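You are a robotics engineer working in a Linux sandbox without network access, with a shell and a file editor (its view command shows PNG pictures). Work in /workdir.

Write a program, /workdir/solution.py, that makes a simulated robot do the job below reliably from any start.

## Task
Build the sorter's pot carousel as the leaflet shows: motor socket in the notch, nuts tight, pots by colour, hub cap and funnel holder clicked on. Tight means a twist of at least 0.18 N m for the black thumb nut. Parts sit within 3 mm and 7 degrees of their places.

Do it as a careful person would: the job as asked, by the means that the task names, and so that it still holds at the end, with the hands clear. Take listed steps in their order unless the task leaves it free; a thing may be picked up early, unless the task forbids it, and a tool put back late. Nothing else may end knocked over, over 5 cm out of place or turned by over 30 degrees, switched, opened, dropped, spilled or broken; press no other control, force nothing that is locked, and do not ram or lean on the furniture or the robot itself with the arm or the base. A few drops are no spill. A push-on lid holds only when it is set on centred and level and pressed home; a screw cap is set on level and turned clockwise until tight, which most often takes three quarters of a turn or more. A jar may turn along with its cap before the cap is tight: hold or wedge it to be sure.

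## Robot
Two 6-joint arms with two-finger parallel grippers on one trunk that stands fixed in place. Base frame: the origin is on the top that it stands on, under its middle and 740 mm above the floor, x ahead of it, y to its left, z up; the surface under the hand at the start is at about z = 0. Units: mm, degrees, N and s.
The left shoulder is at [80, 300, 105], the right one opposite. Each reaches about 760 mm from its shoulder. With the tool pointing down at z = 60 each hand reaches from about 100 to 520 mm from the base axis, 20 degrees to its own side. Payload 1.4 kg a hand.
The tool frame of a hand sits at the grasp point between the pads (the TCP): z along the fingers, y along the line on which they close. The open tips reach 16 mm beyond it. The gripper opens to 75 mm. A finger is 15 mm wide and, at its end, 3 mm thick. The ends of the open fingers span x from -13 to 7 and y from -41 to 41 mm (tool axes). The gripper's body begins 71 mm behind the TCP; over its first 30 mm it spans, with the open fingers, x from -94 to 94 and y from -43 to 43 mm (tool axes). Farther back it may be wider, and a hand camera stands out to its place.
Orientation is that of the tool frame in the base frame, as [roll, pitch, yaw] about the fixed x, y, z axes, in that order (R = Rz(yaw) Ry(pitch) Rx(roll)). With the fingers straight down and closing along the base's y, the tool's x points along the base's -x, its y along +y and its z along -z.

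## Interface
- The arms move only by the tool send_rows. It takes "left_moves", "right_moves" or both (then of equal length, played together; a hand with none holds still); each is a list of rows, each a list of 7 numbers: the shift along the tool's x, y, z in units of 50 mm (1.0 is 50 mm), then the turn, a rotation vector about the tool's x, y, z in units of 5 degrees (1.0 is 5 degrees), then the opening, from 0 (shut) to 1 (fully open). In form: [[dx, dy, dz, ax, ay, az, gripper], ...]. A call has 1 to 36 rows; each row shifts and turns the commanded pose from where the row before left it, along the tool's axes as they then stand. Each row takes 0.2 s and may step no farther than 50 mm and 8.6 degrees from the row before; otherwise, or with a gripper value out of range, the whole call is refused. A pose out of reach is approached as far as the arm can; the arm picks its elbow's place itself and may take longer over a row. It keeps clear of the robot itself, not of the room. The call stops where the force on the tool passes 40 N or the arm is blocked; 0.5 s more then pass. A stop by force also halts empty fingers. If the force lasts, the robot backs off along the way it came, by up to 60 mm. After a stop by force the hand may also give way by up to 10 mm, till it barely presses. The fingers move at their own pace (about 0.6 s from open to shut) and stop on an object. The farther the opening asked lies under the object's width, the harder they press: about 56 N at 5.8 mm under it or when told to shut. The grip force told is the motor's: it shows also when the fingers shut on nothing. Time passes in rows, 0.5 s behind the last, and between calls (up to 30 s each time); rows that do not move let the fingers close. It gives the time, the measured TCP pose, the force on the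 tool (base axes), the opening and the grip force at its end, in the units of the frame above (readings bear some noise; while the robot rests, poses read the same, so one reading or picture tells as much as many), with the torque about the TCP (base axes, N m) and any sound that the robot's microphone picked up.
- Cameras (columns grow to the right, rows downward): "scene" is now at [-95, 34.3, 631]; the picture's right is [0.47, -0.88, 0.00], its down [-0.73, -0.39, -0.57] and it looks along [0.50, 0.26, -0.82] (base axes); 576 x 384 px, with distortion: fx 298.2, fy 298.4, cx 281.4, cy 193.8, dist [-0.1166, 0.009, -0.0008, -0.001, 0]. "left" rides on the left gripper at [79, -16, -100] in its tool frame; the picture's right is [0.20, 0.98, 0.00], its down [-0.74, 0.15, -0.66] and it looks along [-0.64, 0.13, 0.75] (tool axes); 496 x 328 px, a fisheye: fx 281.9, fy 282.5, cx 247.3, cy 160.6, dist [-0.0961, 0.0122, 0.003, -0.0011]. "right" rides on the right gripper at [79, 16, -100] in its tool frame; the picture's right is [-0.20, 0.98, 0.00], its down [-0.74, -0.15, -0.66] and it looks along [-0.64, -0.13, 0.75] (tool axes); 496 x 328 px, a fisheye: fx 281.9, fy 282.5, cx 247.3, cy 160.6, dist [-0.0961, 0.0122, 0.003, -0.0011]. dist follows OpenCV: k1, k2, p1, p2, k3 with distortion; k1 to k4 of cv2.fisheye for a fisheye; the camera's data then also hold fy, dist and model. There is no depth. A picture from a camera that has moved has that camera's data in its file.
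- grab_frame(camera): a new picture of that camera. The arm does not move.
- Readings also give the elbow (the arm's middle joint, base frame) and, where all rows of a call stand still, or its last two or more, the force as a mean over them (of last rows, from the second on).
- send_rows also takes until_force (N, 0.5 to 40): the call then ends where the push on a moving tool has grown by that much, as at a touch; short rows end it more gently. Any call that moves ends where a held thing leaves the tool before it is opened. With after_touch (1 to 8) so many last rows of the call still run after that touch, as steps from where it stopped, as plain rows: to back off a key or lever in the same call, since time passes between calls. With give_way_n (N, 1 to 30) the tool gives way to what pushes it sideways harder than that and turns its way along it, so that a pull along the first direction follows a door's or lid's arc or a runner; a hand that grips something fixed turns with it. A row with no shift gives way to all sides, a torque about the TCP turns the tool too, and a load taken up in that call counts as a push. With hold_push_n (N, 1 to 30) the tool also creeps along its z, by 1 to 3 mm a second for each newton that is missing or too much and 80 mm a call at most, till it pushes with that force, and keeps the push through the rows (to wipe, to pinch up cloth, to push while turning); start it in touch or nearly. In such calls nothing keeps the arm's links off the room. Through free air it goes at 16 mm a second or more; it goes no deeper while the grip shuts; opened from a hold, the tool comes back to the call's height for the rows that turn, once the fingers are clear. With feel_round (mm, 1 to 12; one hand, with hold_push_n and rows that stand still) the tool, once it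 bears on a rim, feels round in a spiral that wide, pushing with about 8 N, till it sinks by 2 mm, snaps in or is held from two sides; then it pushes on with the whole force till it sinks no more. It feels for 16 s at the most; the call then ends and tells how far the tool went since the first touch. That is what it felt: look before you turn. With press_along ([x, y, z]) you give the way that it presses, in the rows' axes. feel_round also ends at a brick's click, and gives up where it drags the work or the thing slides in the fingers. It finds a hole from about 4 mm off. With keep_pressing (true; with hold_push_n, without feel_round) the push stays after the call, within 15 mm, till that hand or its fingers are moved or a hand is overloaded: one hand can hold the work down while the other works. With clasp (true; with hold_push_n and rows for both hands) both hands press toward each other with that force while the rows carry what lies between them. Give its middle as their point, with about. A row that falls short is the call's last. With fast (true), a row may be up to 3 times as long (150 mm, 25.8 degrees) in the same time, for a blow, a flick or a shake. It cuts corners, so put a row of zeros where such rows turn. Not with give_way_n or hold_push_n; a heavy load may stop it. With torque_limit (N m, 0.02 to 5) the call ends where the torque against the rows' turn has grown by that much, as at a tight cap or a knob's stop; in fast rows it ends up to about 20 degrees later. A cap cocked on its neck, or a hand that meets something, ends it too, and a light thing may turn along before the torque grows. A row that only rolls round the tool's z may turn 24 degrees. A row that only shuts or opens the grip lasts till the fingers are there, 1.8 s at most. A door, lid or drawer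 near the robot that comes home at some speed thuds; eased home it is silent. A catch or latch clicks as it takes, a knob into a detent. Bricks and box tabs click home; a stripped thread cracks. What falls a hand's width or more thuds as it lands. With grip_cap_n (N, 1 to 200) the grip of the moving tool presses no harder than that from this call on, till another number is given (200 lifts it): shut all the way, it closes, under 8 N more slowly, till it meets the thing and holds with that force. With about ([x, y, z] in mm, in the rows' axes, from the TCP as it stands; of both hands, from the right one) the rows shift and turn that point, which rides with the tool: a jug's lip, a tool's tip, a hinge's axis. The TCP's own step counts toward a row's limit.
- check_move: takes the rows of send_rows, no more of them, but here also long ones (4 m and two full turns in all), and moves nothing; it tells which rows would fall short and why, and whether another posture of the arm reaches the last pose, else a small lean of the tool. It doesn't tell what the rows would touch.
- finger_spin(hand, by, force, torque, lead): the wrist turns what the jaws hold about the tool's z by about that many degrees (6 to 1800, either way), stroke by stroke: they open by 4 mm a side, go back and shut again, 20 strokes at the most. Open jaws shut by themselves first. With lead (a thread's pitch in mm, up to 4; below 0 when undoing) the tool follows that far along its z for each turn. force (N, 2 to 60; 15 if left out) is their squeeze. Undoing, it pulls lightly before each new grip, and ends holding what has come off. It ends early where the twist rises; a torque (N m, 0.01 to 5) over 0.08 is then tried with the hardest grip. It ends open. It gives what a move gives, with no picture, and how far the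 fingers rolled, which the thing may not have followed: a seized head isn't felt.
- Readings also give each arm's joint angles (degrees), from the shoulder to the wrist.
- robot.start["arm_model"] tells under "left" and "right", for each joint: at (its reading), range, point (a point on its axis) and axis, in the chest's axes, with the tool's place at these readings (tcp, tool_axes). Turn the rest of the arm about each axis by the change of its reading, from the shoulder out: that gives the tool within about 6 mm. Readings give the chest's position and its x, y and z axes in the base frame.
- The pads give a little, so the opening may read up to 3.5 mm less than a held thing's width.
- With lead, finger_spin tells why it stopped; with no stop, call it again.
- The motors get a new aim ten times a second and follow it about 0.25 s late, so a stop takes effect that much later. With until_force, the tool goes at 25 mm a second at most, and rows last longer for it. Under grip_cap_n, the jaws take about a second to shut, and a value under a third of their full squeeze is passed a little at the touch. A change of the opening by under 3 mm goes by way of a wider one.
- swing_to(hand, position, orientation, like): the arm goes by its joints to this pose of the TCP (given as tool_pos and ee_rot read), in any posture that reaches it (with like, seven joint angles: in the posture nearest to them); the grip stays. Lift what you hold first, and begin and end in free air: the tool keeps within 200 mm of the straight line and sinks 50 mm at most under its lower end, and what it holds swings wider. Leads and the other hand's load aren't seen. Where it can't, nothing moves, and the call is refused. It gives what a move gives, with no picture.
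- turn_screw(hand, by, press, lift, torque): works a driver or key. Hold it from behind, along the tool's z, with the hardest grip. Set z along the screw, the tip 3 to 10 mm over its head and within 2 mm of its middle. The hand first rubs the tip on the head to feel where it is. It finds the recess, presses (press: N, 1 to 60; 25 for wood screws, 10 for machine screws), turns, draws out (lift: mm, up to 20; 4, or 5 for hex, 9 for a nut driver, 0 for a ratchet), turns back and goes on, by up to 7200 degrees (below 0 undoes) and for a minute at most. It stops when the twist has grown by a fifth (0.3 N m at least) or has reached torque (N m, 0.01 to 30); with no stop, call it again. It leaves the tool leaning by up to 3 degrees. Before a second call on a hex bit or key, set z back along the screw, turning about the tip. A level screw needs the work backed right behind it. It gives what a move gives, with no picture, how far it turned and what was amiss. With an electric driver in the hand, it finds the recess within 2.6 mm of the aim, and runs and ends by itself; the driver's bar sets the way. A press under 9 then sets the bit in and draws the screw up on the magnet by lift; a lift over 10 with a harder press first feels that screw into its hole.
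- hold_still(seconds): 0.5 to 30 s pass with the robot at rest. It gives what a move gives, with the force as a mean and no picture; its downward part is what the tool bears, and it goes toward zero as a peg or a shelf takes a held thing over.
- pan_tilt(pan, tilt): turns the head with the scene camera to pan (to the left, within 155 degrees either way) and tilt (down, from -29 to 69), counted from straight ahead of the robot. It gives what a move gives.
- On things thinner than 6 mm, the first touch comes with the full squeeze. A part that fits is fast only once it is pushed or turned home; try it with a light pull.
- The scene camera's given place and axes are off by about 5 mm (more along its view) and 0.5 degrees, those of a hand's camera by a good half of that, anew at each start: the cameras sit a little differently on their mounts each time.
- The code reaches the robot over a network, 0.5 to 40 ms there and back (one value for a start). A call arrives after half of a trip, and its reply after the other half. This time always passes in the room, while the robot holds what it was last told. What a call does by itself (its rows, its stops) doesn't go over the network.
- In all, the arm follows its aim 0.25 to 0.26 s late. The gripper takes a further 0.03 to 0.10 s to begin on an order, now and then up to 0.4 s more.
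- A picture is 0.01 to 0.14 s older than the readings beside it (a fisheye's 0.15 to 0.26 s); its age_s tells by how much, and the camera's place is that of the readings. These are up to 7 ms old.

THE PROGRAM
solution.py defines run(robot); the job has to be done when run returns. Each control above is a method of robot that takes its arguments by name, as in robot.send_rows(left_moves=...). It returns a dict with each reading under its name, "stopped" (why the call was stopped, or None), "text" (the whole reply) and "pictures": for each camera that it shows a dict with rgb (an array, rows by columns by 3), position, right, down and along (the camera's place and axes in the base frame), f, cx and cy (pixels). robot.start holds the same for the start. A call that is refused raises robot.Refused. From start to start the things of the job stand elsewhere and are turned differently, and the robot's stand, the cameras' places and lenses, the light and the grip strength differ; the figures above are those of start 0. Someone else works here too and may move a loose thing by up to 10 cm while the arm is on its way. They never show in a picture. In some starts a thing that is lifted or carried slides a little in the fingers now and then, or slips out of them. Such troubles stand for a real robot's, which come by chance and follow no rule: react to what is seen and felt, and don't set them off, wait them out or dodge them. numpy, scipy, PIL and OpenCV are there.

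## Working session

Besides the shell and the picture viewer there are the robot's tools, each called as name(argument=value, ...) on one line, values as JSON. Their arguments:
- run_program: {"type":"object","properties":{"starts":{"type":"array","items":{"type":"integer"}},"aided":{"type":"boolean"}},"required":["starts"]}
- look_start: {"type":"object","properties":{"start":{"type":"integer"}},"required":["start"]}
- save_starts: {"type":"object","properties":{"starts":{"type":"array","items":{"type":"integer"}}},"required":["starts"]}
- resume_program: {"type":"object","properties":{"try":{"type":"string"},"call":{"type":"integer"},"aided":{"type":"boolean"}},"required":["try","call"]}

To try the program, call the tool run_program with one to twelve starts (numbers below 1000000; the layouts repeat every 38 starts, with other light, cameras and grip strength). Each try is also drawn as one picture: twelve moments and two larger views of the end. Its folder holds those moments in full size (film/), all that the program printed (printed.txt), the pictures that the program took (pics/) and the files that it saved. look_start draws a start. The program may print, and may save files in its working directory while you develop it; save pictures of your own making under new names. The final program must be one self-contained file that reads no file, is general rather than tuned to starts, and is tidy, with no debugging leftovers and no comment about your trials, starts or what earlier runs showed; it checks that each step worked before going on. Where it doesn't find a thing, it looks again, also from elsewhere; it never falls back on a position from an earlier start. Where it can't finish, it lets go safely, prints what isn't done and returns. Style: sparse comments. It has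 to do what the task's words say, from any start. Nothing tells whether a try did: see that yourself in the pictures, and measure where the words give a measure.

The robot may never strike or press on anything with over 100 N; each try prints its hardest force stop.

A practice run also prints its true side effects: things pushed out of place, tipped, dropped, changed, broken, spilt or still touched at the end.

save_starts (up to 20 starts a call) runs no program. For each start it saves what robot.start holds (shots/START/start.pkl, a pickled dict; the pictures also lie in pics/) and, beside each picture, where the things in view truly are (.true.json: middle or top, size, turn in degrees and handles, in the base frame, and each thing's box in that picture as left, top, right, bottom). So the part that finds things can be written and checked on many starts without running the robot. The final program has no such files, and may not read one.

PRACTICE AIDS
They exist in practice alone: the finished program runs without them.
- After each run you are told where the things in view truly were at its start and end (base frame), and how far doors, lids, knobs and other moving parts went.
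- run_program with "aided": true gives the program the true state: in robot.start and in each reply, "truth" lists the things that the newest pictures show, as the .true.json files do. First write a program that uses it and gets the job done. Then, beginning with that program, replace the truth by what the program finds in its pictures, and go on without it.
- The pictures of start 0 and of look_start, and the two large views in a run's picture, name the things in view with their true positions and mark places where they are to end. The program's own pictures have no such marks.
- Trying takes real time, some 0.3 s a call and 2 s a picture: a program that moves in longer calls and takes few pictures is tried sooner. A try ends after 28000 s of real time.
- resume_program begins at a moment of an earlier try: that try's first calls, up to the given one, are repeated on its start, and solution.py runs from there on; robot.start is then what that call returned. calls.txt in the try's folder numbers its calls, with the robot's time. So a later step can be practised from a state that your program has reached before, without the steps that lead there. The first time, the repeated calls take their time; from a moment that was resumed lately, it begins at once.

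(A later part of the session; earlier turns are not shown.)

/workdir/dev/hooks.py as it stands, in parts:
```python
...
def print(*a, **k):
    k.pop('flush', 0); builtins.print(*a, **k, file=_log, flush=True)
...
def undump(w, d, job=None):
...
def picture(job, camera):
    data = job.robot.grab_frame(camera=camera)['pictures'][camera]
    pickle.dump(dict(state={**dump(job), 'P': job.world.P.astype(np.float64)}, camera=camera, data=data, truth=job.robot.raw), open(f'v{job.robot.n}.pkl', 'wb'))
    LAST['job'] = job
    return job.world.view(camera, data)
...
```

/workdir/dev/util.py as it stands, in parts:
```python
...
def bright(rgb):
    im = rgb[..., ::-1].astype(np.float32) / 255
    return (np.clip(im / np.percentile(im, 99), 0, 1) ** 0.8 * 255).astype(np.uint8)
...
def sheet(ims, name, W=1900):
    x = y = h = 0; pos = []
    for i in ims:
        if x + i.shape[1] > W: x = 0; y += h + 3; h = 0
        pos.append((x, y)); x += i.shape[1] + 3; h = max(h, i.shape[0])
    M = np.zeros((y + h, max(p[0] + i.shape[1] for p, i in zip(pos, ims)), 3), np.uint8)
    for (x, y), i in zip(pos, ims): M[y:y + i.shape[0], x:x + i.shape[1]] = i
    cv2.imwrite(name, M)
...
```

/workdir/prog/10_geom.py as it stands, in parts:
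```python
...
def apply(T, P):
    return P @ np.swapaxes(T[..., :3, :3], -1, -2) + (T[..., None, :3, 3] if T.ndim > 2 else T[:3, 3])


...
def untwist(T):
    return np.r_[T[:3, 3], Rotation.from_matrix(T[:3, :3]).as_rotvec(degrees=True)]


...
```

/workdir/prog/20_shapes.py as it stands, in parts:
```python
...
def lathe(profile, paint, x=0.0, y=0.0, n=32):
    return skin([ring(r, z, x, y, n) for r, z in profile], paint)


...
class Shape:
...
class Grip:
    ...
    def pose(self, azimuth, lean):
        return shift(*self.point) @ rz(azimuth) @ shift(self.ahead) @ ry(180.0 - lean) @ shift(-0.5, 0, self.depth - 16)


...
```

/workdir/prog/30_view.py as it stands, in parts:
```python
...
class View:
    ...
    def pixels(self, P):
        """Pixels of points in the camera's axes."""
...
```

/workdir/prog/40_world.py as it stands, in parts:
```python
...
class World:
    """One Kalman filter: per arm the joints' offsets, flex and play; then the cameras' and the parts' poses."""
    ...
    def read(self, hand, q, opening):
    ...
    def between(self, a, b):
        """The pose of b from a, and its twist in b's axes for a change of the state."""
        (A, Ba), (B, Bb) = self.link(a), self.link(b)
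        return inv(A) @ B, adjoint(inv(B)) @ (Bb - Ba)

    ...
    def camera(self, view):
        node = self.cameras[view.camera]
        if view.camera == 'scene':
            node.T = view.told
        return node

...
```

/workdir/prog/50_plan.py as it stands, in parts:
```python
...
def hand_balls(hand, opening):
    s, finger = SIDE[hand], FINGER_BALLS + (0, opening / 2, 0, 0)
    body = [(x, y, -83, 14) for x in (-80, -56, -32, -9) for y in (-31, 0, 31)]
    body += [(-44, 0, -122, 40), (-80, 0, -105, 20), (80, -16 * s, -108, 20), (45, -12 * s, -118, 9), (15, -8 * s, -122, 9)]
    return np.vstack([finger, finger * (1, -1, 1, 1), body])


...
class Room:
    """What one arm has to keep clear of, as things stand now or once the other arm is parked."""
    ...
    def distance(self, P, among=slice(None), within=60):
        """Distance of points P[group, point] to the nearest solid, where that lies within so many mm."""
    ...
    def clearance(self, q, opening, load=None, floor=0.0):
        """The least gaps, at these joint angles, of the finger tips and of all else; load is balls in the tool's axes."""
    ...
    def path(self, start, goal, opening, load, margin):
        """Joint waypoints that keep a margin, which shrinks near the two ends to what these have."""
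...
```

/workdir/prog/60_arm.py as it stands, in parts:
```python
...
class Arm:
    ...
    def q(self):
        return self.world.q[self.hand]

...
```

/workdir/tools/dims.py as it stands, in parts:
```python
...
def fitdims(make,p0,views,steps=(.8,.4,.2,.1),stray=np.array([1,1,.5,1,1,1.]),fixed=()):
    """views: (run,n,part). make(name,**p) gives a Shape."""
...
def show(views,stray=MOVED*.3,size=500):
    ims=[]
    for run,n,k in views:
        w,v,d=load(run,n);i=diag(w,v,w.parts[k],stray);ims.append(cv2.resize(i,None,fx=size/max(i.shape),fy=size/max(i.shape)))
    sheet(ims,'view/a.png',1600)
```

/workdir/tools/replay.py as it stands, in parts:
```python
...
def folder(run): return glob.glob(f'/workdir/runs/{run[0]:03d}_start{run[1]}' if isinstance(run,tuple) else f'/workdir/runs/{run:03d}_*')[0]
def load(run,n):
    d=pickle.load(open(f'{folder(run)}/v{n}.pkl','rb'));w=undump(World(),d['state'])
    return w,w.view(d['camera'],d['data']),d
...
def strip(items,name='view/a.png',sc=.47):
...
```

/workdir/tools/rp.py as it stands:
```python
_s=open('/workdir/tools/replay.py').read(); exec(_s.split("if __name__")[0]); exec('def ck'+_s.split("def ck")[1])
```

```bash
cd /workdir; grep -h "gate 6.5" runs/026_start45/log.txt | head -14 | cut -c1-100; for s in 41 52 54 57 62 66 69; do echo == $s; grep -h -E "gate 6.5|started" runs/026_start$s/log.txt | head -9| cut -c1-100; done; python3 - <<'E'
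import json,glob
for n in (3,9,14,17,18,20,24,36):
    seen={}
    for f in glob.glob(f'/workdir/shots/{n}/pics/*.true.json'):
        d=json.load(open(f)); d=d if isinstance(d,list) else d.get('things',d)
        for e in d:
            if 'nut' in e['name'] or 'parts' in e['name'] or 'tray' in e['name']: seen[e['name']]={k:v for k,v in e.items() if k not in('name','box','handles')}
    print(n,{k:v for k,v in seen.items() if 'nut' in k})
print(seen)
E
```

```text
[111] gate 6.5 [0 0] [ 0.13 -0.53  5.37  0.01  0.02  0.05]
[244] gate 6.5 [0 0] [ 1.07 -1.01  4.69 -0.02 -0.15 -0.08]
[247] gate 6.5 [0 0] [ 1.11 -1.03  4.73 -0.01 -0.37  0.1 ]
[252] gate 6.5 [0.56 0.57] [ 1.25 -0.97  4.69  0.09 -0.15 -0.19]
[255] gate 6.5 [-0.57  0.56] [ 1.05 -0.85  4.78 -0.05 -0.25 -0.08]
[260] gate 6.5 [-0.56 -0.57] [ 1.04 -0.92  4.76  0.12 -0.59 -0.15]
[265] gate 6.5 [ 0.57 -0.56] [ 1.15 -0.89  4.84  0.23 -0.39  0.12]
[270] gate 6.5 [-0.05  1.6 ] [-0.44  1.46  5.44  0.45 -0.02 -0.06]
[273] gate 6.5 [-1.41  0.76] [-1.65  1.08  5.54  0.5  -0.22  0.05]
[278] gate 6.5 [-1.36 -0.84] [ 1.19 -1.03  4.81  0.02 -0.79 -0.31]
[283] gate 6.5 [ 0.05 -1.6 ] [ 1.08 -1.1   4.85  0.06 -0.35 -0.13]
[288] gate 6.5 [ 1.41 -0.76] [ 1.1  -1.01  4.92  0.17 -0.25 -0.  ]
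[293] gate 6.5 [1.36 0.84] [ 0.75  1.87  5.44  0.55 -0.39 -0.09]
[321] gate 6.5 [0 0] [ 0.7  -1.4   4.9  -0.04 -0.18 -0.08]
== 41
[107] gate 6.5 [0 0] [ 1.16  0.94  7.33 -0.33 -0.05  0.08]
[112] gate 6.5 [0 0] [ 0.48 -0.24  5.11  0.28 -0.05 -0.03]
[113] started 4
[235] gate 6.5 [0 0] [ 0.92 -0.13  5.47  0.31 -0.03 -0.1 ]
[236] started 12
== 52
[135] gate 6.5 [0 0] [ 1.49  0.33  4.56  0.23 -0.25 -0.1 ]
[140] gate 6.5 [0 0] [ 1.23  0.22  4.58  0.25 -0.13  0.33]
[144] gate 6.5 [0.56 0.57] [ 1.3   0.25  4.61  0.06 -0.01 -0.13]
[148] gate 6.5 [-0.57  0.56] [ 1.04  0.07  4.74  0.15 -0.31  0.27]
[149] started 3
[259] gate 6.5 [0 0] [ 0.92  0.64  5.36  0.19 -0.23  0.11]
[264] gate 6.5 [0 0] [-0.26 -5.78  5.55 -0.93  0.2   0.2 ]
[269] gate 6.5 [0.56 0.57] [-0.44  1.07  5.27  0.17 -0.09 -0.31]
[274] gate 6.5 [-0.57  0.56] [ 0.03  1.24  5.24 -0.08 -0.05  0.07]
== 54
[105] gate 6.5 [0 0] [ 0.55 -0.26  5.5   0.15 -0.38  0.22]
[106] started 2
[234] gate 6.5 [0 0] [ 0.87  0.17  5.43  0.25 -0.1   0.14]
[235] started 12
== 57
[102] gate 6.5 [0 0] [ 1.59 -0.68 16.24 -0.5  -1.31  0.19]
[107] gate 6.5 [0 0] [ 2.55 -0.9  15.75 -0.69 -1.75  0.25]
[143] gate 6.5 [0 0] [ 0.68 -5.68  5.57 -0.71  0.25 -1.32]
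[148] gate 6.5 [0 0] [-3.31 -1.75  5.95  0.19  0.59 -0.71]
[153] gate 6.5 [0.56 0.57] [-5.13 11.99  3.7   3.41  0.52 -0.01]
[154] started 5
[180] gate 6.5 [0 0] [ 0.03  0.95  5.66  0.12 -0.46 -0.24]
[181] started 3
[289] gate 6.5 [0 0] [-0.   -0.83  5.3  -0.31  0.39  0.36]
== 62
[128] gate 6.5 [0 0] [ 0.48 -0.13  5.61  0.26 -0.15  0.07]
[129] started 2
== 66
[100] gate 6.5 [0 0] [ 0.55  0.17  5.15  0.17  0.11 -0.03]
[101] started 4
[208] gate 6.5 [0 0] [ 1.07 -0.59  4.85 -0.2  -0.02  0.17]
[211] gate 6.5 [0 0] [ 1.   -0.48  5.12  0.03  0.01  0.02]
[216] gate 6.5 [0.56 0.57] [ 1.25 -0.53  5.36 -0.05 -0.   -0.02]
[221] gate 6.5 [-0.57  0.56] [ 1.02 -0.31  5.25 -0.17 -0.38 -0.04]
[222] started 12
== 69
[105] gate 6.5 [0 0] [ 1.18 -1.13  4.65 -0.26 -0.44  0.29]
[110] gate 6.5 [0 0] [-0.06  1.36  5.31  0.39 -0.15  0.22]
[115] gate 6.5 [0.56 0.57] [ 0.96 -0.87  4.81 -0.11 -0.26  0.02]
[119] gate 6.5 [-0.57  0.56] [ 0.81 -0.81  4.9  -0.06 -0.53 -0.05]
[124] gate 6.5 [-0.56 -0.57] [-1.92 -0.7   5.57  0.04 -0.13 -0.12]
[129] gate 6.5 [ 0.57 -0.56] [ 0.67 -0.67  5.08  0.15 -0.4  -0.14]
[130] started 2
[262] gate 6.5 [0 0] [-0.14 -0.98  7.06  0.03  0.31  0.31]
[267] gate 6.5 [0 0] [-0.59  0.32  7.7   0.09  0.32  0.17]
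3 {'black thumb nut': {'centre': [224.0, -427.0, 12.0], 'size': [26.0, 26.0, 14.0], 'yaw': -169.0, 'tilt': 7, 'foot_top_z': [3.0, 20.0]}}
9 {'black thumb nut': {'centre': [111.0, -187.0, 7.0], 'size': [26.0, 26.0, 14.0], 'yaw': -55.0, 'tilt': 0, 'foot_top_z': [0.0, 14.0]}}
14 {'black thumb nut': {'centre': [308.0, -235.0, 11.0], 'size': [26.0, 26.0, 14.0], 'yaw': -171.0, 'tilt': 0, 'foot_top_z': [4.0, 18.0]}}
17 {'black thumb nut': {'centre': [130.0, -91.0, 7.0], 'size': [26.0, 26.0, 14.0], 'yaw': 173.0, 'tilt': 0, 'foot_top_z': [0.0, 14.0]}}
18 {'black thumb nut': {'centre': [313.0, -467.0, 12.0], 'size': [26.0, 26.0, 14.0], 'yaw': 39.0, 'tilt': 8, 'foot_top_z': [2.0, 21.0]}}
20 {'black thumb nut': {'centre': [265.0, -466.0, 12.0], 'size': [26.0, 26.0, 14.0], 'yaw': -26.0, 'tilt': 8, 'foot_top_z': [3.0, 21.0]}}
24 {'black thumb nut': {'centre': [211.0, -182.0, 13.0], 'size': [26.0, 26.0, 14.0], 'yaw': 90.0, 'tilt': 0, 'foot_top_z': [6.0, 20.0]}}
36 {'black thumb nut': {'centre': [243.0, -65.0, 12.0], 'size': [26.0, 26.0, 14.0], 'yaw': -58.0, 'tilt': 7, 'foot_top_z': [3.0, 21.0]}}
{'black thumb nut': {'centre': [243.0, -65.0, 12.0], 'size': [26.0, 26.0, 14.0], 'yaw': -58.0, 'tilt': 7, 'foot_top_z': [3.0, 21.0]}, 'grey pot tray': {'centre': [356.0, 638.0, 5.0], 'size': [290.0, 280.0, 10.0], 'yaw': -91.0, 'tilt': 0, 'foot_top_z': [0.0, 10.0]}}
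```

```bash
cd /workdir; export OMP_NUM_THREADS=1 OPENBLAS_NUM_THREADS=1; python3 - <<'E'
import json,glob,numpy as np
for n in range(38):
    seen={};tray=None
    for f in glob.glob(f'/workdir/shots/{n}/pics/*.true.json'):
        d=json.load(open(f)); d=d if isinstance(d,list) else d.get('things',d)
        for e in d:
            if 'nut' in e['name']: seen[tuple(e['centre'])]=e
            if 'tray' in e['name'] and 'grey' not in e['name']: tray=e
    a=np.radians(tray['yaw']);R=np.array([[np.cos(a),np.sin(a)],[-np.sin(a),np.cos(a)]])
    for c,e in seen.items():
        p=R@(np.array(c[:2])-tray['centre'][:2]); out=(np.abs(p)-np.array(tray['size'][:2])/2).max()
        if abs(out)<16 or e['tilt']>1: print(n,c,'out %.1f'%out,'tilt',e['tilt'],e['foot_top_z'])
E
cat tools/dims.py | head -50; cat tools/t_nut.py | head -40
```

```text
exec(open('/workdir/tools/replay.py').read().replace('__main__','x'))
def fitdims(make,p0,views,steps=(.8,.4,.2,.1),stray=np.array([1,1,.5,1,1,1.]),fixed=()):
    """views: (run,n,part). make(name,**p) gives a Shape."""
    D=[]
    for run,n,k in views:
        w,v,d=load(run,n);p=w.parts[k];T,B=w.between(w.camera(v),p)
        D.append([k,v,T,B@w.P@B.T+np.diag(stray**2),w.scene(v,[p]),T])
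    def cost(p,keep=False):
        tot=0
        for e in D:
            k,v,T,prior,others,last=e;sh=make(k,**p)
            if keep: f=v.refine(sh,T,prior,others)
            else: f=Fit(v,T,untwist(inv(T)@last),prior,lambda y:v.outline(sh,T@twist(y),others),1.2)
            if f is None or f.count==0: continue
            if keep: e[5]=f.T
            P,al,pa=v.outline(sh,f.T,others);uv,n,J=v.traces(f.T,P,al);d,s,keyed=v.match(uv,n,pa,.8)
            tot+=np.mean(np.exp(-d**2/.6)*ramp(s,.05,.3))-.004*f.surprise
        return tot/len(D)
    p=dict(p0);cost(p,True)
    for st in steps:
        for rep in range(2):
            best=cost(p)
            for key in p:
                if key in fixed: continue
                for sg in (1,-1):
                    moved=False
                    while True:
                        t={**p,key:p[key]+sg*st};c=cost(t)
                        if c>best+1e-4: p,best,moved=t,c,True
                        else: break
                    if moved: break
            cost(p,True)
        print(st,round(best,3),{k:round(x,2) for k,x in p.items()},flush=True)
    return p
def show(views,stray=MOVED*.3,size=500):
    ims=[]
    for run,n,k in views:
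        w,v,d=load(run,n);i=diag(w,v,w.parts[k],stray);ims.append(cv2.resize(i,None,fx=size/max(i.shape),fy=size/max(i.shape)))
    sheet(ims,'view/a.png',1600)
exec(open('/workdir/tools/replay.py').read())
import re
cases=[]
for r in eval(sys.argv[1]):
    k=0
    for l in open(folder(r)+'/log.txt'):
        m=re.match(r'  look (\d+) .*(FIRSTN|SECOND) ([\d.]+)',l)
        if m:
            w=None
            cases.append((r,int(m[1]),'first nut' if m[2]=='FIRSTN' else 'second nut',float(m[3])))
out=[];last=None
for r,n,name,old in cases:
    w,v,d=load(r,n);p=w.parts[name];kind='free' if p.parent is None else 'held' if isinstance(p.parent,str) else 'on'
    if kind=='on' and n%5: continue
    x0,P0=w.x.copy(),w.P.copy()
    s=w.see(v,p,*( (MOVED,p) if kind=='free' else (SLID,p) if kind=='held' else ()))
    false=[];f=''
    if kind=='free':
        T=w.pose(p)
        for dx in ((45,0),(0,45),(-45,0),(0,-45)):
            w.x,w.P=x0.copy(),P0.copy();keep=p.T;p.T=shift(*dx,0)@p.T;false.append(w.see(v,p,MOVED,p));p.T=keep
        w.x,w.P=x0.copy(),P0.copy()
        f=find(w,[v],p,T[:3,3]) and round(norm(w.pose(p)[:3,3]-T[:3,3]),1)
        print(r,n,kind,old,round(s,2),np.round(false,2),f)
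    out.append((kind,old,s))
for k in ('held','on'): a=np.array([o[1:] for o in out if o[0]==k]);print(k,len(a),'old',np.percentile(a[:,0],[0,10,50]),'new',np.percentile(a[:,1],[0,10,50]))Traceback (most recent call last):
  File "<stdin>", line 9, in <module>
TypeError: 'NoneType' object is not subscriptable
```

```bash
cd /workdir; export OMP_NUM_THREADS=1 OPENBLAS_NUM_THREADS=1; python3 - <<'E'
exec(open('/workdir/tools/rp.py').read())
ims=[]
for r,n,k in (((26,62),229,'second nut'),((26,62),231,'second nut'),((26,62),235,'second nut'),((26,62),239,'second nut'),((26,62),241,'second nut'),((26,45),244,'second nut')):
    w,v,d=load(r,n); p=w.parts[k]; uv=v.pixels(apply(w.between(w.camera(v),p)[0],p.kind.shape.middle)).astype(int)
    h=70; im=cv2.copyMakeBorder(bright(v.rgb),h,h,h,h,0)[uv[1]:uv[1]+2*h,uv[0]:uv[0]+2*h]
    ims.append(cv2.resize(im,None,fx=3.8,fy=3.8,interpolation=cv2.INTER_CUBIC))
    if r[1]==62: print(n,untwist(w.between(w.parts['white tray'],p)[0]).round(1),untwist(w.between(w.parts['white tray'],v.camera)[0]).round(1),w.between(w.parts['white tray'],v.camera)[0][:3,1].round(2))
sheet(ims,'view/a.png',1700)
E
```

```text
229 [-137.3  -50.3    4.     0.4   -0.2   -1.9] [-115.   -85.9   93.4   63.4 -162.8   19.5] [-0.68  0.72 -0.18]
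231 [-137.3  -50.3    3.9    0.4   -0.3   -2. ] [-133.5  -49.3   42.8   64.1 -162.9    2.8] [-0.68  0.73  0.  ]
235 [-137.3  -50.3    4.     0.4   -0.4   -2.3] [-135.8  -49.1   23.9   64.1 -162.7    2.8] [-0.68  0.73  0.  ]
239 [-137.8  -49.5   18.5    0.7   -0.3   -1.8] [-137.2  -49.1   40.5   64.1 -163.     2.5] [-0.68  0.73  0.  ]
241 [ -1.7 203.2 222.4 -23.9  14.8  44.7] [  -0.   213.7  241.8  107.3 -106.7   27.4] [-1.    0.02  0.07]
```

View /workdir/view/a.png

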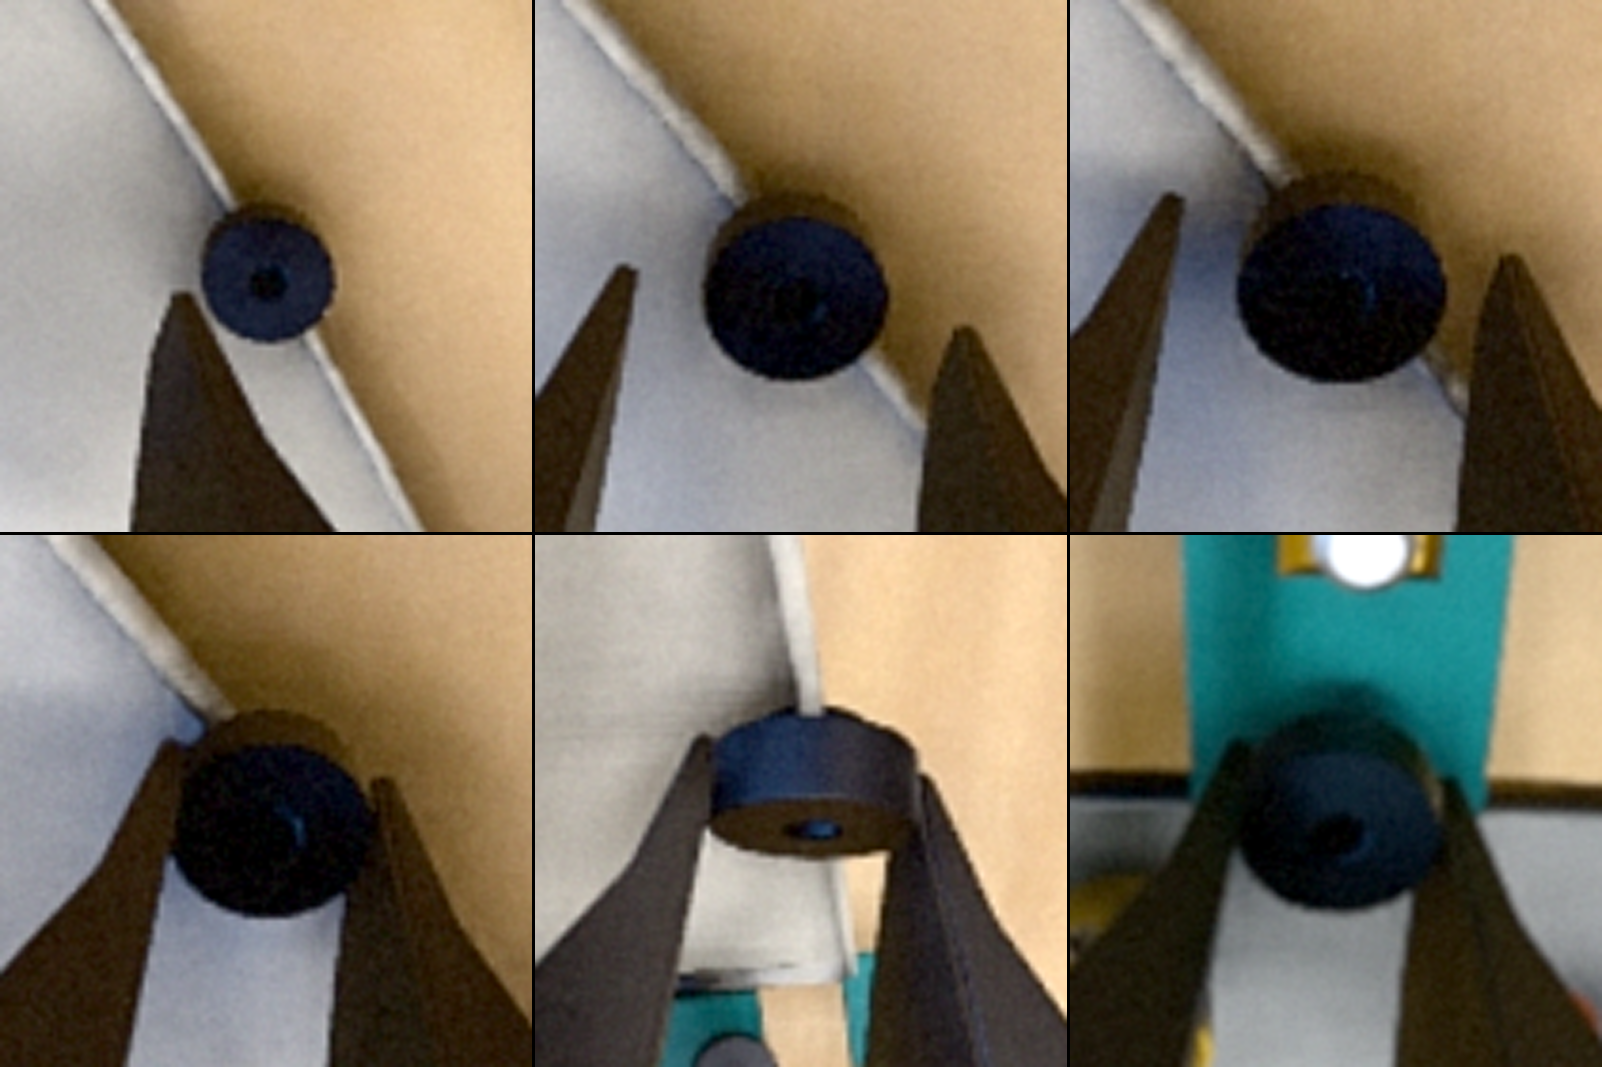

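```bash
cd /workdir; export OMP_NUM_THREADS=1 OPENBLAS_NUM_THREADS=1; python3 - <<'E'
import json,glob,numpy as np
for n in range(38):
    seen={};tray=None
    for f in glob.glob(f'/workdir/shots/{n}/pics/*.true.json'):
        d=json.load(open(f)); d=d if isinstance(d,list) else d.get('things',d)
        for e in d:
            if 'nut' in e['name']: seen[tuple(e['centre'])]=e
            if 'tray' in e['name'] and 'grey' not in e['name']: tray=e
    for c,e in seen.items():
        out=np.nan
        if tray:
            a=np.radians(tray['yaw']);R=np.array([[np.cos(a),np.sin(a)],[-np.sin(a),np.cos(a)]])
            p=R@(np.array(c[:2])-tray['centre'][:2]); out=(np.abs(p)-np.array(tray['size'][:2])/2).max()
        if abs(out)<16 or e['tilt']>1: print(n,c,'out %.1f'%out,'tilt',e['tilt'],e['foot_top_z'])
E
```

```text
3 (224.0, -427.0, 12.0) out -14.0 tilt 7 [3.0, 20.0]
9 (201.0, -51.0, 9.0) out nan tilt 26 [-4.0, 23.0]
14 (225.0, -143.0, 12.0) out nan tilt 8 [3.0, 21.0]
17 (222.0, -170.0, 12.0) out nan tilt 7 [3.0, 21.0]
18 (313.0, -467.0, 12.0) out -11.0 tilt 8 [2.0, 21.0]
20 (265.0, -466.0, 12.0) out -12.0 tilt 8 [3.0, 21.0]
36 (243.0, -65.0, 12.0) out nan tilt 7 [3.0, 21.0]
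```

```bash
cd /workdir; export OMP_NUM_THREADS=1 OPENBLAS_NUM_THREADS=1; cat > /tmp/a.py <<'E'
exec(open('/workdir/tools/dims.py').read())
def make(k,r,rb,zb,h,hole): return Shape([lathe([(hole,0),(rb,0),(rb,zb),(r,zb),(r,h),(hole,h),(hole,0)],'black',n=24)])
V=[((26,45),n,'second nut') for n in (229,236,244,260,270)]+[((26,66),n,'second nut') for n in (208,216)]+[((26,69),n,'first nut') for n in (105,110)]+[((26,52),n,'first nut') for n in (135,148)]+[((26,52),259,'second nut'),((26,54),105,'first nut'),((26,54),234,'second nut')]
V=[v for v in V if os.path.exists(f'{folder(v[0])}/v{v[1]}.pkl')]
print(len(V))
fitdims(make,dict(r=12.6,rb=7.5,zb=4,h=14,hole=3.4),V,steps=(.6,.3,.15))
show(V[1:10],size=420)
E
sed -i '1i import os' /tmp/a.py; time python3 /tmp/a.py | cut -c1-150
```

```text
14
0.6 0.623 {'r': 12.6, 'rb': 6.3, 'zb': 4, 'h': 14, 'hole': 3.4}
0.3 0.624 {'r': 12.6, 'rb': 6.6, 'zb': 4, 'h': 14, 'hole': 3.4}
0.15 0.644 {'r': 12.75, 'rb': 6.75, 'zb': 4.15, 'h': 14, 'hole': 3.4}
second nut score 0.75 surprise 0.3 n 163 [ 0.46 -0.37 -0.27 -0.2   0.05 -0.23] {'black/black': (67, 0.6), 'black/dark': (17, 0.03), 'black/plain': (78
second nut score 0.58 surprise 0.1 n 163 [-0.03  0.01  0.07  0.05  0.06 -0.21] {'black/black': (68, 0.5), 'teal/black': (40, 0.55), 'black/dark': (18,
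second nut score 0.59 surprise 0.0 n 162 [ 0.04 -0.08  0.05  0.07  0.06 -0.03] {'black/black': (68, 0.5), 'teal/black': (40, 0.62), 'black/dark': (18,
second nut score 0.54 surprise 0.0 n 162 [ 0.07 -0.03  0.    0.07  0.   -0.09] {'black/black': (67, 0.44), 'teal/black': (40, 0.45), 'black/dark': (18
second nut score 0.67 surprise 0.5 n 154 [-0.09  0.06  0.21 -0.08  0.01  0.27] {'black/black': (70, 0.34), 'teal/black': (40, 0.94), 'black/plain': (2
second nut score 0.68 surprise 0.1 n 152 [-0.04  0.02  0.12 -0.06  0.03  0.03] {'black/black': (69, 0.44), 'teal/black': (40, 0.95), 'black/plain': (2
first nut score 0.79 surprise 0.3 n 147 [-0.04  0.15  0.14 -0.12  0.04  0.2 ] {'black/dark': (10, 0.28), 'black/black': (64, 1.0), 'teal/black': (62, 
first nut score 0.79 surprise 0.3 n 147 [-0.1   0.12  0.17 -0.07  0.04  0.4 ] {'black/dark': (15, 0.12), 'black/black': (64, 1.0), 'teal/black': (62, 
first nut score 0.76 surprise 0.2 n 143 [-0.01  0.01 -0.01 -0.09 -0.16  0.08] {'black/dark': (5, 0.14), 'black/black': (63, 1.0), 'teal/black': (60, 0
real	0m16.980s
user	0m16.883s
sys	0m0.112s
```

View /workdir/view/a.png

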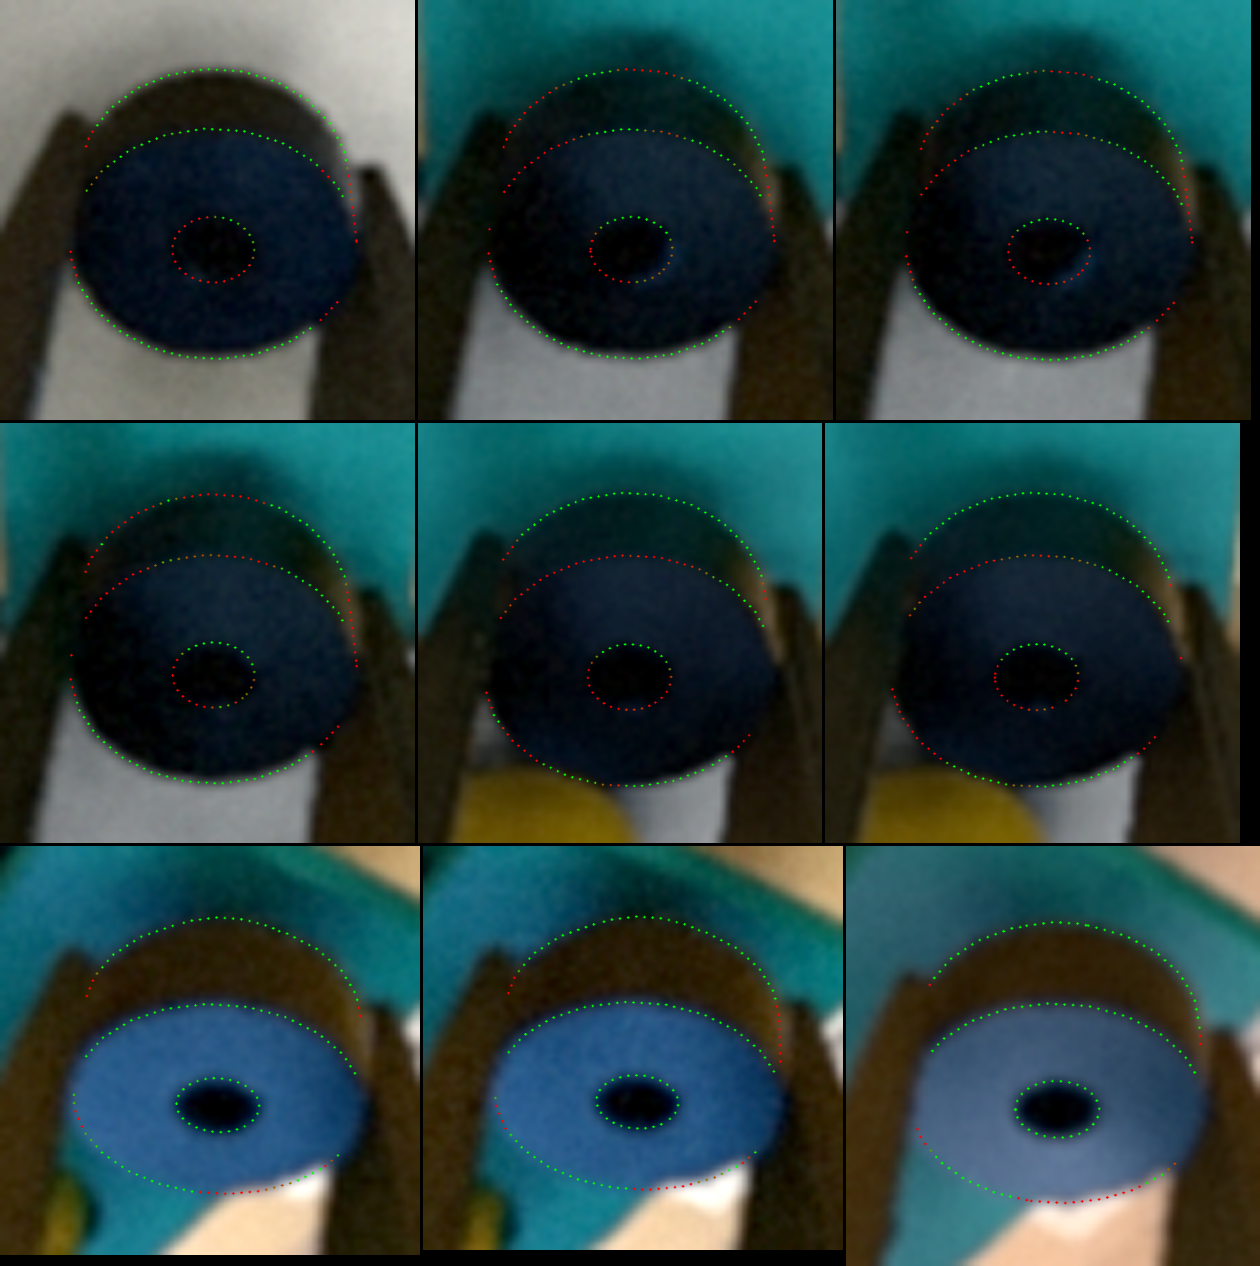

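```bash
cd /workdir; export OMP_NUM_THREADS=1 OPENBLAS_NUM_THREADS=1; cat > /tmp/a.py <<'E'
exec(open('/workdir/tools/rp.py').read())
np.set_printoptions(precision=1,suppress=True)
def near(w,hand,without=()):
    room=Room(w,hand,without); T=w.pose(hand); b=hand_balls(hand,w.opening[hand]); d=room.distance(apply(T,b[:,:3])[None])[0]-b[:,3]
    return [(b[k].round(0).tolist(),round(float(d[k]),1)) for k in np.argsort(d)[:3]]
for n in (97,102,107,143):
    f=f'{folder((26,57))}/v{n}.pkl'
    if not os.path.exists(f): continue
    w,v,d=load((26,57),n); b=w.parts['base']
    print(n,w.q['left'],untwist(w.between(b,'left')[0])[:3],w.between(b,'left')[0][:3,2].round(2),w.between(b,'left')[0][:3,0].round(2),near(w,'left'),Room(w,'left').clearance(w.q['left'],25))
strip([((26,57),[97,102,107,112]),((26,66),[308,310]),((26,54),[442,446]),((26,52),[632,636]),((26,45),[1089])],sc=.41)
E
sed -i '1i import os' /tmp/a.py; python3 /tmp/a.py; sed -n '/CK 440/,/\[47[0-9]\]/p' runs/026_start54/log.txt | cut -c1-150 | head -24;  sed -n '/CK 603/,/CK 670/p' runs/026_start52/log.txt | cut -c1-150 | head -34
```

```text
97 [ 21.  -11.1 119.   50.2 101.7  24.9] [ 41.7  -1.2 107.7] [ 0.4  0.1 -0.9] [-0.9 -0.2 -0.4] [([-69.0, -27.0, -67.0, 11.0], 15.6), ([-60.0, -25.0, -55.0, 10.0], 17.1), ([5.0, -14.0, 14.0, 2.0], 20.2)] (array([19.5]), array([14.6]))
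102 [ 21.3 -10.9 120.3  47.8 102.1  25.4] [ 45.7  -2.4 102.1] [ 0.4  0.1 -0.9] [-0.9 -0.2 -0.4] [([-69.0, -27.0, -67.0, 11.0], 12.6), ([-60.0, -25.0, -55.0, 10.0], 13.3), ([5.0, 14.0, 14.0, 2.0], 14.6)] (array([13.8]), array([11.8]))
107 [ 21.3 -10.3 120.5  47.4 102.1  25.4] [46.9 -2.2 99.5] [ 0.4  0.1 -0.9] [-0.9 -0.2 -0.4] [([-69.0, -27.0, -67.0, 11.0], 10.9), ([-60.0, -25.0, -55.0, 10.0], 11.4), ([5.0, 14.0, 14.0, 2.0], 12.5)] (array([11.7]), array([10.2]))
143 [ 21.5  -8.9 120.6  47.  101.2  25.3] [46.3 -6.1 92.9] [ 0.4  0.1 -0.9] [-0.9 -0.2 -0.4] [([5.0, 14.0, 14.0, 2.0], 6.0), ([-1.0, 14.0, 14.0, 2.0], 6.6), ([5.0, 14.0, 10.0, 2.0], 9.1)] (array([5.3]), array([8.9]))
CK 440 red pot  t=1021 cpu=93 real=1490
[440] leg red pot right False
  look 444 r REDPOT 0.59
  find red pot right [187. 227.  18.] yaw 0 tilt 0
[444] TROUBLE a pose is out of reach
[444] leg red pot right False
  look 446 r REDPOT 0.00
  find red pot right False
[446] TROUBLE the red pot is not where it was
  look 448 r 
  find red pot right False
  find red pot scene [187. 224.  17.] yaw -1 tilt 4
[456] leg red pot right False
  look 459 r REDPOT 0.51
  find red pot right [186. 224.  18.] yaw 0 tilt 0
  look 461 r REDPOT 0.00
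  find red pot right [188. 223.  18.] yaw 0 tilt 0
  look 464 r REDPOT 0.00
[465] gripped 42.2 43
  look 467 r REDPOT 0.58
  look 469 r BASE 0.00, TURNTA 0.94, REDPOT 0.64, bluepo 0.84, yellow 0.70
  look 471 r BASE 0.90, TURNTA 0.93, bluepo 0.84, yellow 0.69, REDPOT 0.68, cap 1.00
  look 476 r BASE 0.96, TURNTA 0.83, bluepo 0.84, yellow 0.61, REDPOT 0.65, cap 0.96
[476] gate 7.2 [0 0] [ 0.56  0.03  2.24 -0.85  0.42 -0.1 ]
CK 603 holder  t=1356 cpu=113 real=2032
[603] leg holder right True
  look 606 r HOLDER 0.97, funnel 0.91
  look 608 r HOLDER 0.95, funnel 0.87
  look 612 r HOLDER 0.98, funnel 0.89
[615] gripped 21.0 22
  look 617 r HOLDER 0.95, funnel 0.87
  look 619 r HOLDER 0.93
  look 624 r HOLDER 0.93
[624] leg holder left False
  look 628 l HOLDER 0.88
  look 630 l HOLDER 0.91
  look 633 l HOLDER 0.88
[634] gripped 21.3 22
  look 636 l HOLDER 0.80
[636] TROUBLE the holder cannot be set down as it is held
  look 639 l HOLDER 0.80
  look 644 l HOLDER 0.90
[644] leg holder left False
  look 646 l HOLDER 0.93
  look 648 l HOLDER 0.91
  look 651 l HOLDER 0.88
[652] gripped 21.3 22
  look 654 l HOLDER 0.83
  look 656 l BASE 0.76, turnta 0.90, HOLDER 0.83, redpot 0.74, yellow 0.67, bluepo 0.81, greenp 0.64, cap 0.90
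  look 658 l BASE 0.68, turnta 0.86, HOLDER 0.86, redpot 0.63, bluepo 0.73, greenp 0.77
  look 663 l BASE 0.85, turnta 0.77, HOLDER 0.87, redpot 0.68, greenp 0.67
[663] gate 15.3 [0 0] [ 0.34  0.57  7.01 -1.48 -3.3  -0.1 ]
[665] press 5.6 [-0.58  0.02  4.39] False
   TEXT 666 send_rows heard: snap
[666] press 11.2 [-0.67  0.01 -0.31] True
  look 670 l BASE 0.85, turnta 0.80, HOLDER 0.95, redpot 0.67, greenp 0.80, cap 0.84
[670] released 0.95 [-0.27  0.63 -0.18  0.31  0.67 -0.02]
CK 670 funnel  t=1486 cpu=121 real=2198
```

View /workdir/view/a.png

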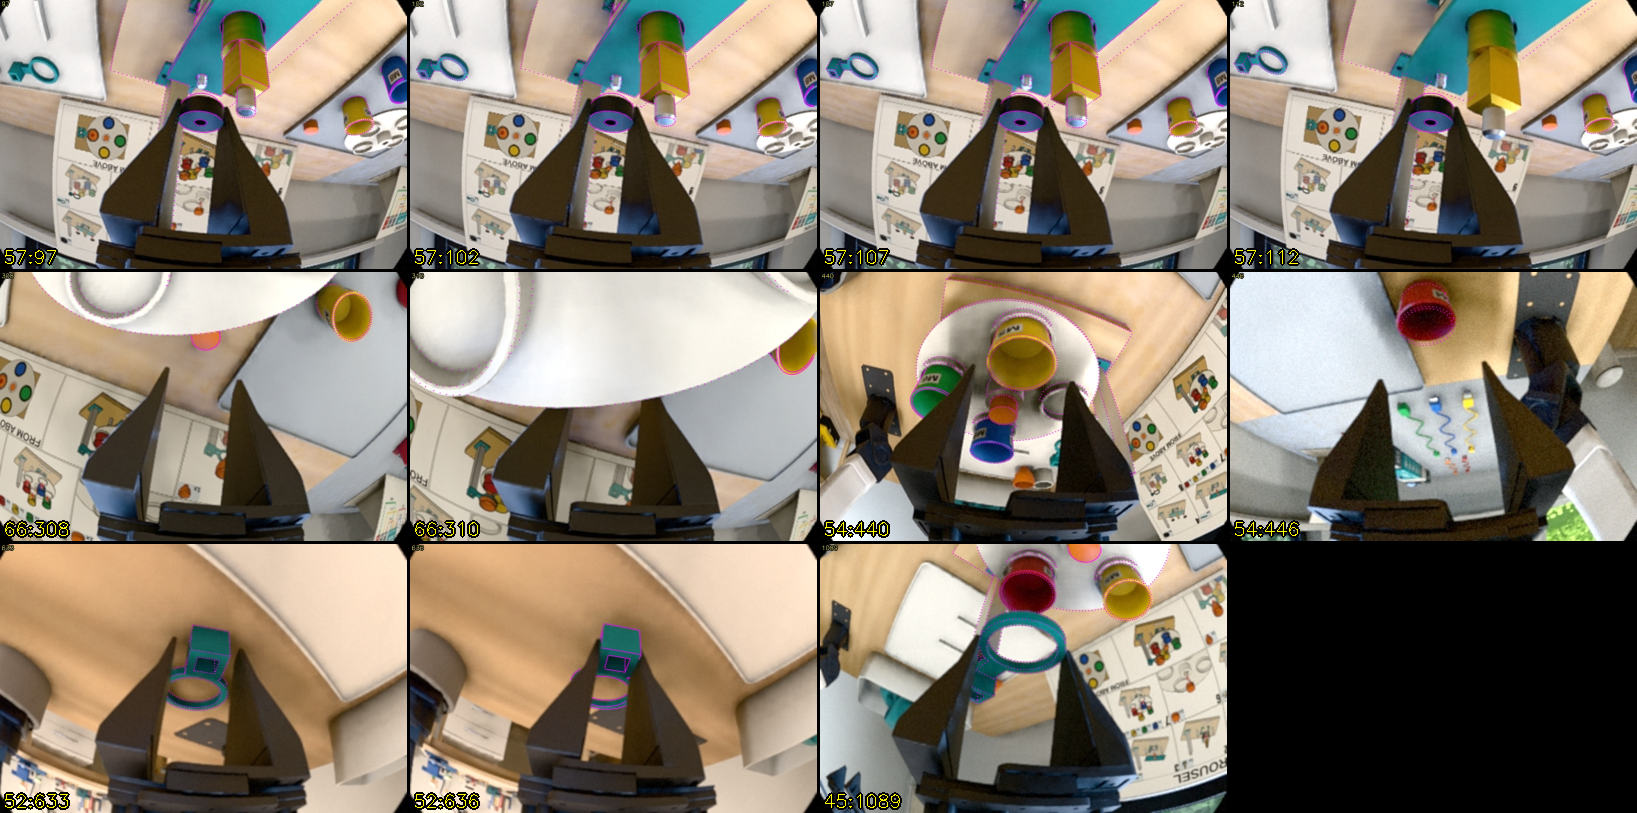

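```bash
cd /workdir; export OMP_NUM_THREADS=1 OPENBLAS_NUM_THREADS=1; cat > /tmp/a.py <<'E'
import os,re
exec(open('/workdir/tools/rp.py').read())
np.set_printoptions(precision=1,suppress=True)
C=np.array([(112+a*h,b*h,z) for h,z in((5.9,186.3),(8.9,171)) for a in(-1,1) for b in(-1,1)])
for n in (97,102,107,143,148,153,180):
    w,v,d=load((26,57),n); b=w.parts['base']
    print(n,w.opening['left'],apply(w.between('left',b)[0],C)[[0,1,4,5]].round().tolist())
# closest approaches of the peg to hands in all other looks
rows=[]
for s in (41,52,54,66,69,45):
    for f in glob.glob(folder((26,s))+'/v*.pkl'):
        d=pickle.load(open(f,'rb'))
        if d['camera']=='scene': continue
        w=undump(World(),d['state']); b=w.parts['base']
        if b.T is None or w.parts['holder'].parent is not None: continue
        P=apply(w.between(d['camera'],b)[0],C)
        m=(np.abs(P[:,1])<w.opening[d['camera']]/2+35)&(P[:,0]>-115)&(P[:,0]<20)&(P[:,2]<-10)
        if m.any(): k=np.flatnonzero(m)[np.argmin(P[m,2])]; rows.append((s,int(re.findall(r'v(\d+)',f)[-1]),round(w.opening[d['camera']]),*P[k].round()))
for r in sorted(rows,key=lambda r:r[-1])[:25]: print(r)
E
python3 /tmp/a.py | sed 's/np.float64//g'; cat tools/fing.py | head -30
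```

```text
97 24.7 [[-88.0, -21.0, -48.0], [-90.0, -9.0, -46.0], [-78.0, -23.0, -35.0], [-82.0, -6.0, -33.0]]
102 24.7 [[-87.0, -19.0, -53.0], [-90.0, -8.0, -51.0], [-78.0, -21.0, -40.0], [-82.0, -4.0, -38.0]]
107 24.7 [[-87.0, -19.0, -56.0], [-90.0, -8.0, -55.0], [-77.0, -21.0, -43.0], [-82.0, -4.0, -41.0]]
143 24.7 [[-90.0, -15.0, -63.0], [-93.0, -4.0, -62.0], [-80.0, -17.0, -51.0], [-85.0, -0.0, -49.0]]
148 24.7 [[-92.0, -19.0, -62.0], [-95.0, -7.0, -60.0], [-83.0, -21.0, -49.0], [-87.0, -4.0, -47.0]]
153 24.7 [[-93.0, -32.0, -63.0], [-96.0, -21.0, -61.0], [-84.0, -35.0, -51.0], [-89.0, -18.0, -48.0]]
180 24.8 [[13.0, 55.0, -92.0], [24.0, 56.0, -90.0], [7.0, 52.0, -78.0], [24.0, 53.0, -74.0]]
(41, 204, 37, (18.0), (-53.0), (-102.0))
(69, 226, 36, (13.0), (-52.0), (-102.0))
(69, 191, 37, (15.0), (-54.0), (-102.0))
(54, 205, 37, (17.0), (-53.0), (-101.0))
(69, 219, 38, (13.0), (-53.0), (-101.0))
(69, 198, 37, (15.0), (-52.0), (-101.0))
(69, 212, 38, (14.0), (-52.0), (-101.0))
(69, 205, 37, (14.0), (-53.0), (-100.0))
(69, 175, 37, (13.0), (-53.0), (-100.0))
(69, 177, 37, (14.0), (-53.0), (-100.0))
(69, 184, 37, (15.0), (-53.0), (-100.0))
(69, 173, 36, (15.0), (-53.0), (-100.0))
(45, 199, 37, (17.0), (-53.0), (-100.0))
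(69, 169, 36, (16.0), (-53.0), (-99.0))
(41, 187, 37, (20.0), (-52.0), (-98.0))
(54, 78, 41, (-115.0), (4.0), (-98.0))
(69, 171, 37, (15.0), (-53.0), (-98.0))
(69, 233, 36, (19.0), (-53.0), (-98.0))
(69, 163, 36, (14.0), (-53.0), (-98.0))
(41, 144, 37, (19.0), (-53.0), (-97.0))
(69, 159, 37, (14.0), (-53.0), (-97.0))
(69, 165, 36, (13.0), (-53.0), (-97.0))
(69, 167, 37, (13.0), (-53.0), (-97.0))
(41, 138, 37, (19.0), (-53.0), (-96.0))
(41, 158, 37, (20.0), (-52.0), (-96.0))
def finger(F,s):
    L=np.array([np.repeat(F[-1].mean(0)[None],4,0),*F[::-1],np.repeat(F[0].mean(0)[None],4,0)])*(1,s,1)
    return Shape([skin(L[:,::-1] if s<0 else L,'hand')])
def loops(X): # rows: z, x front, x back, y inner, y outer front, y outer back
    return np.array([[(f,i,z),(f,o,z),(b,ob,z),(b,i,z)] for z,f,b,i,o,ob in X])
FX=np.array([(15.7,6.1,-4.5,0,2.7,1.5),(4.7,7,-15,.1,4,3),(-9.3,6.6,-27.5,.8,6.5,6),(-38.5,7,-54,2.7,17.6,18),(-72,3,-85,3,27,27)],float)
def camT(h):
    s=SIDE[h]; a=unit([-0.64,0.13*s,0.755]); r=unit([0.203*s,0.98,0]); r=unit(r-a*(r@a))
    return tf(np.c_[r,np.cross(a,r),a]@turn([-.19,-.14*s,0]),(78.7,-16.2*s,-100.7))
```

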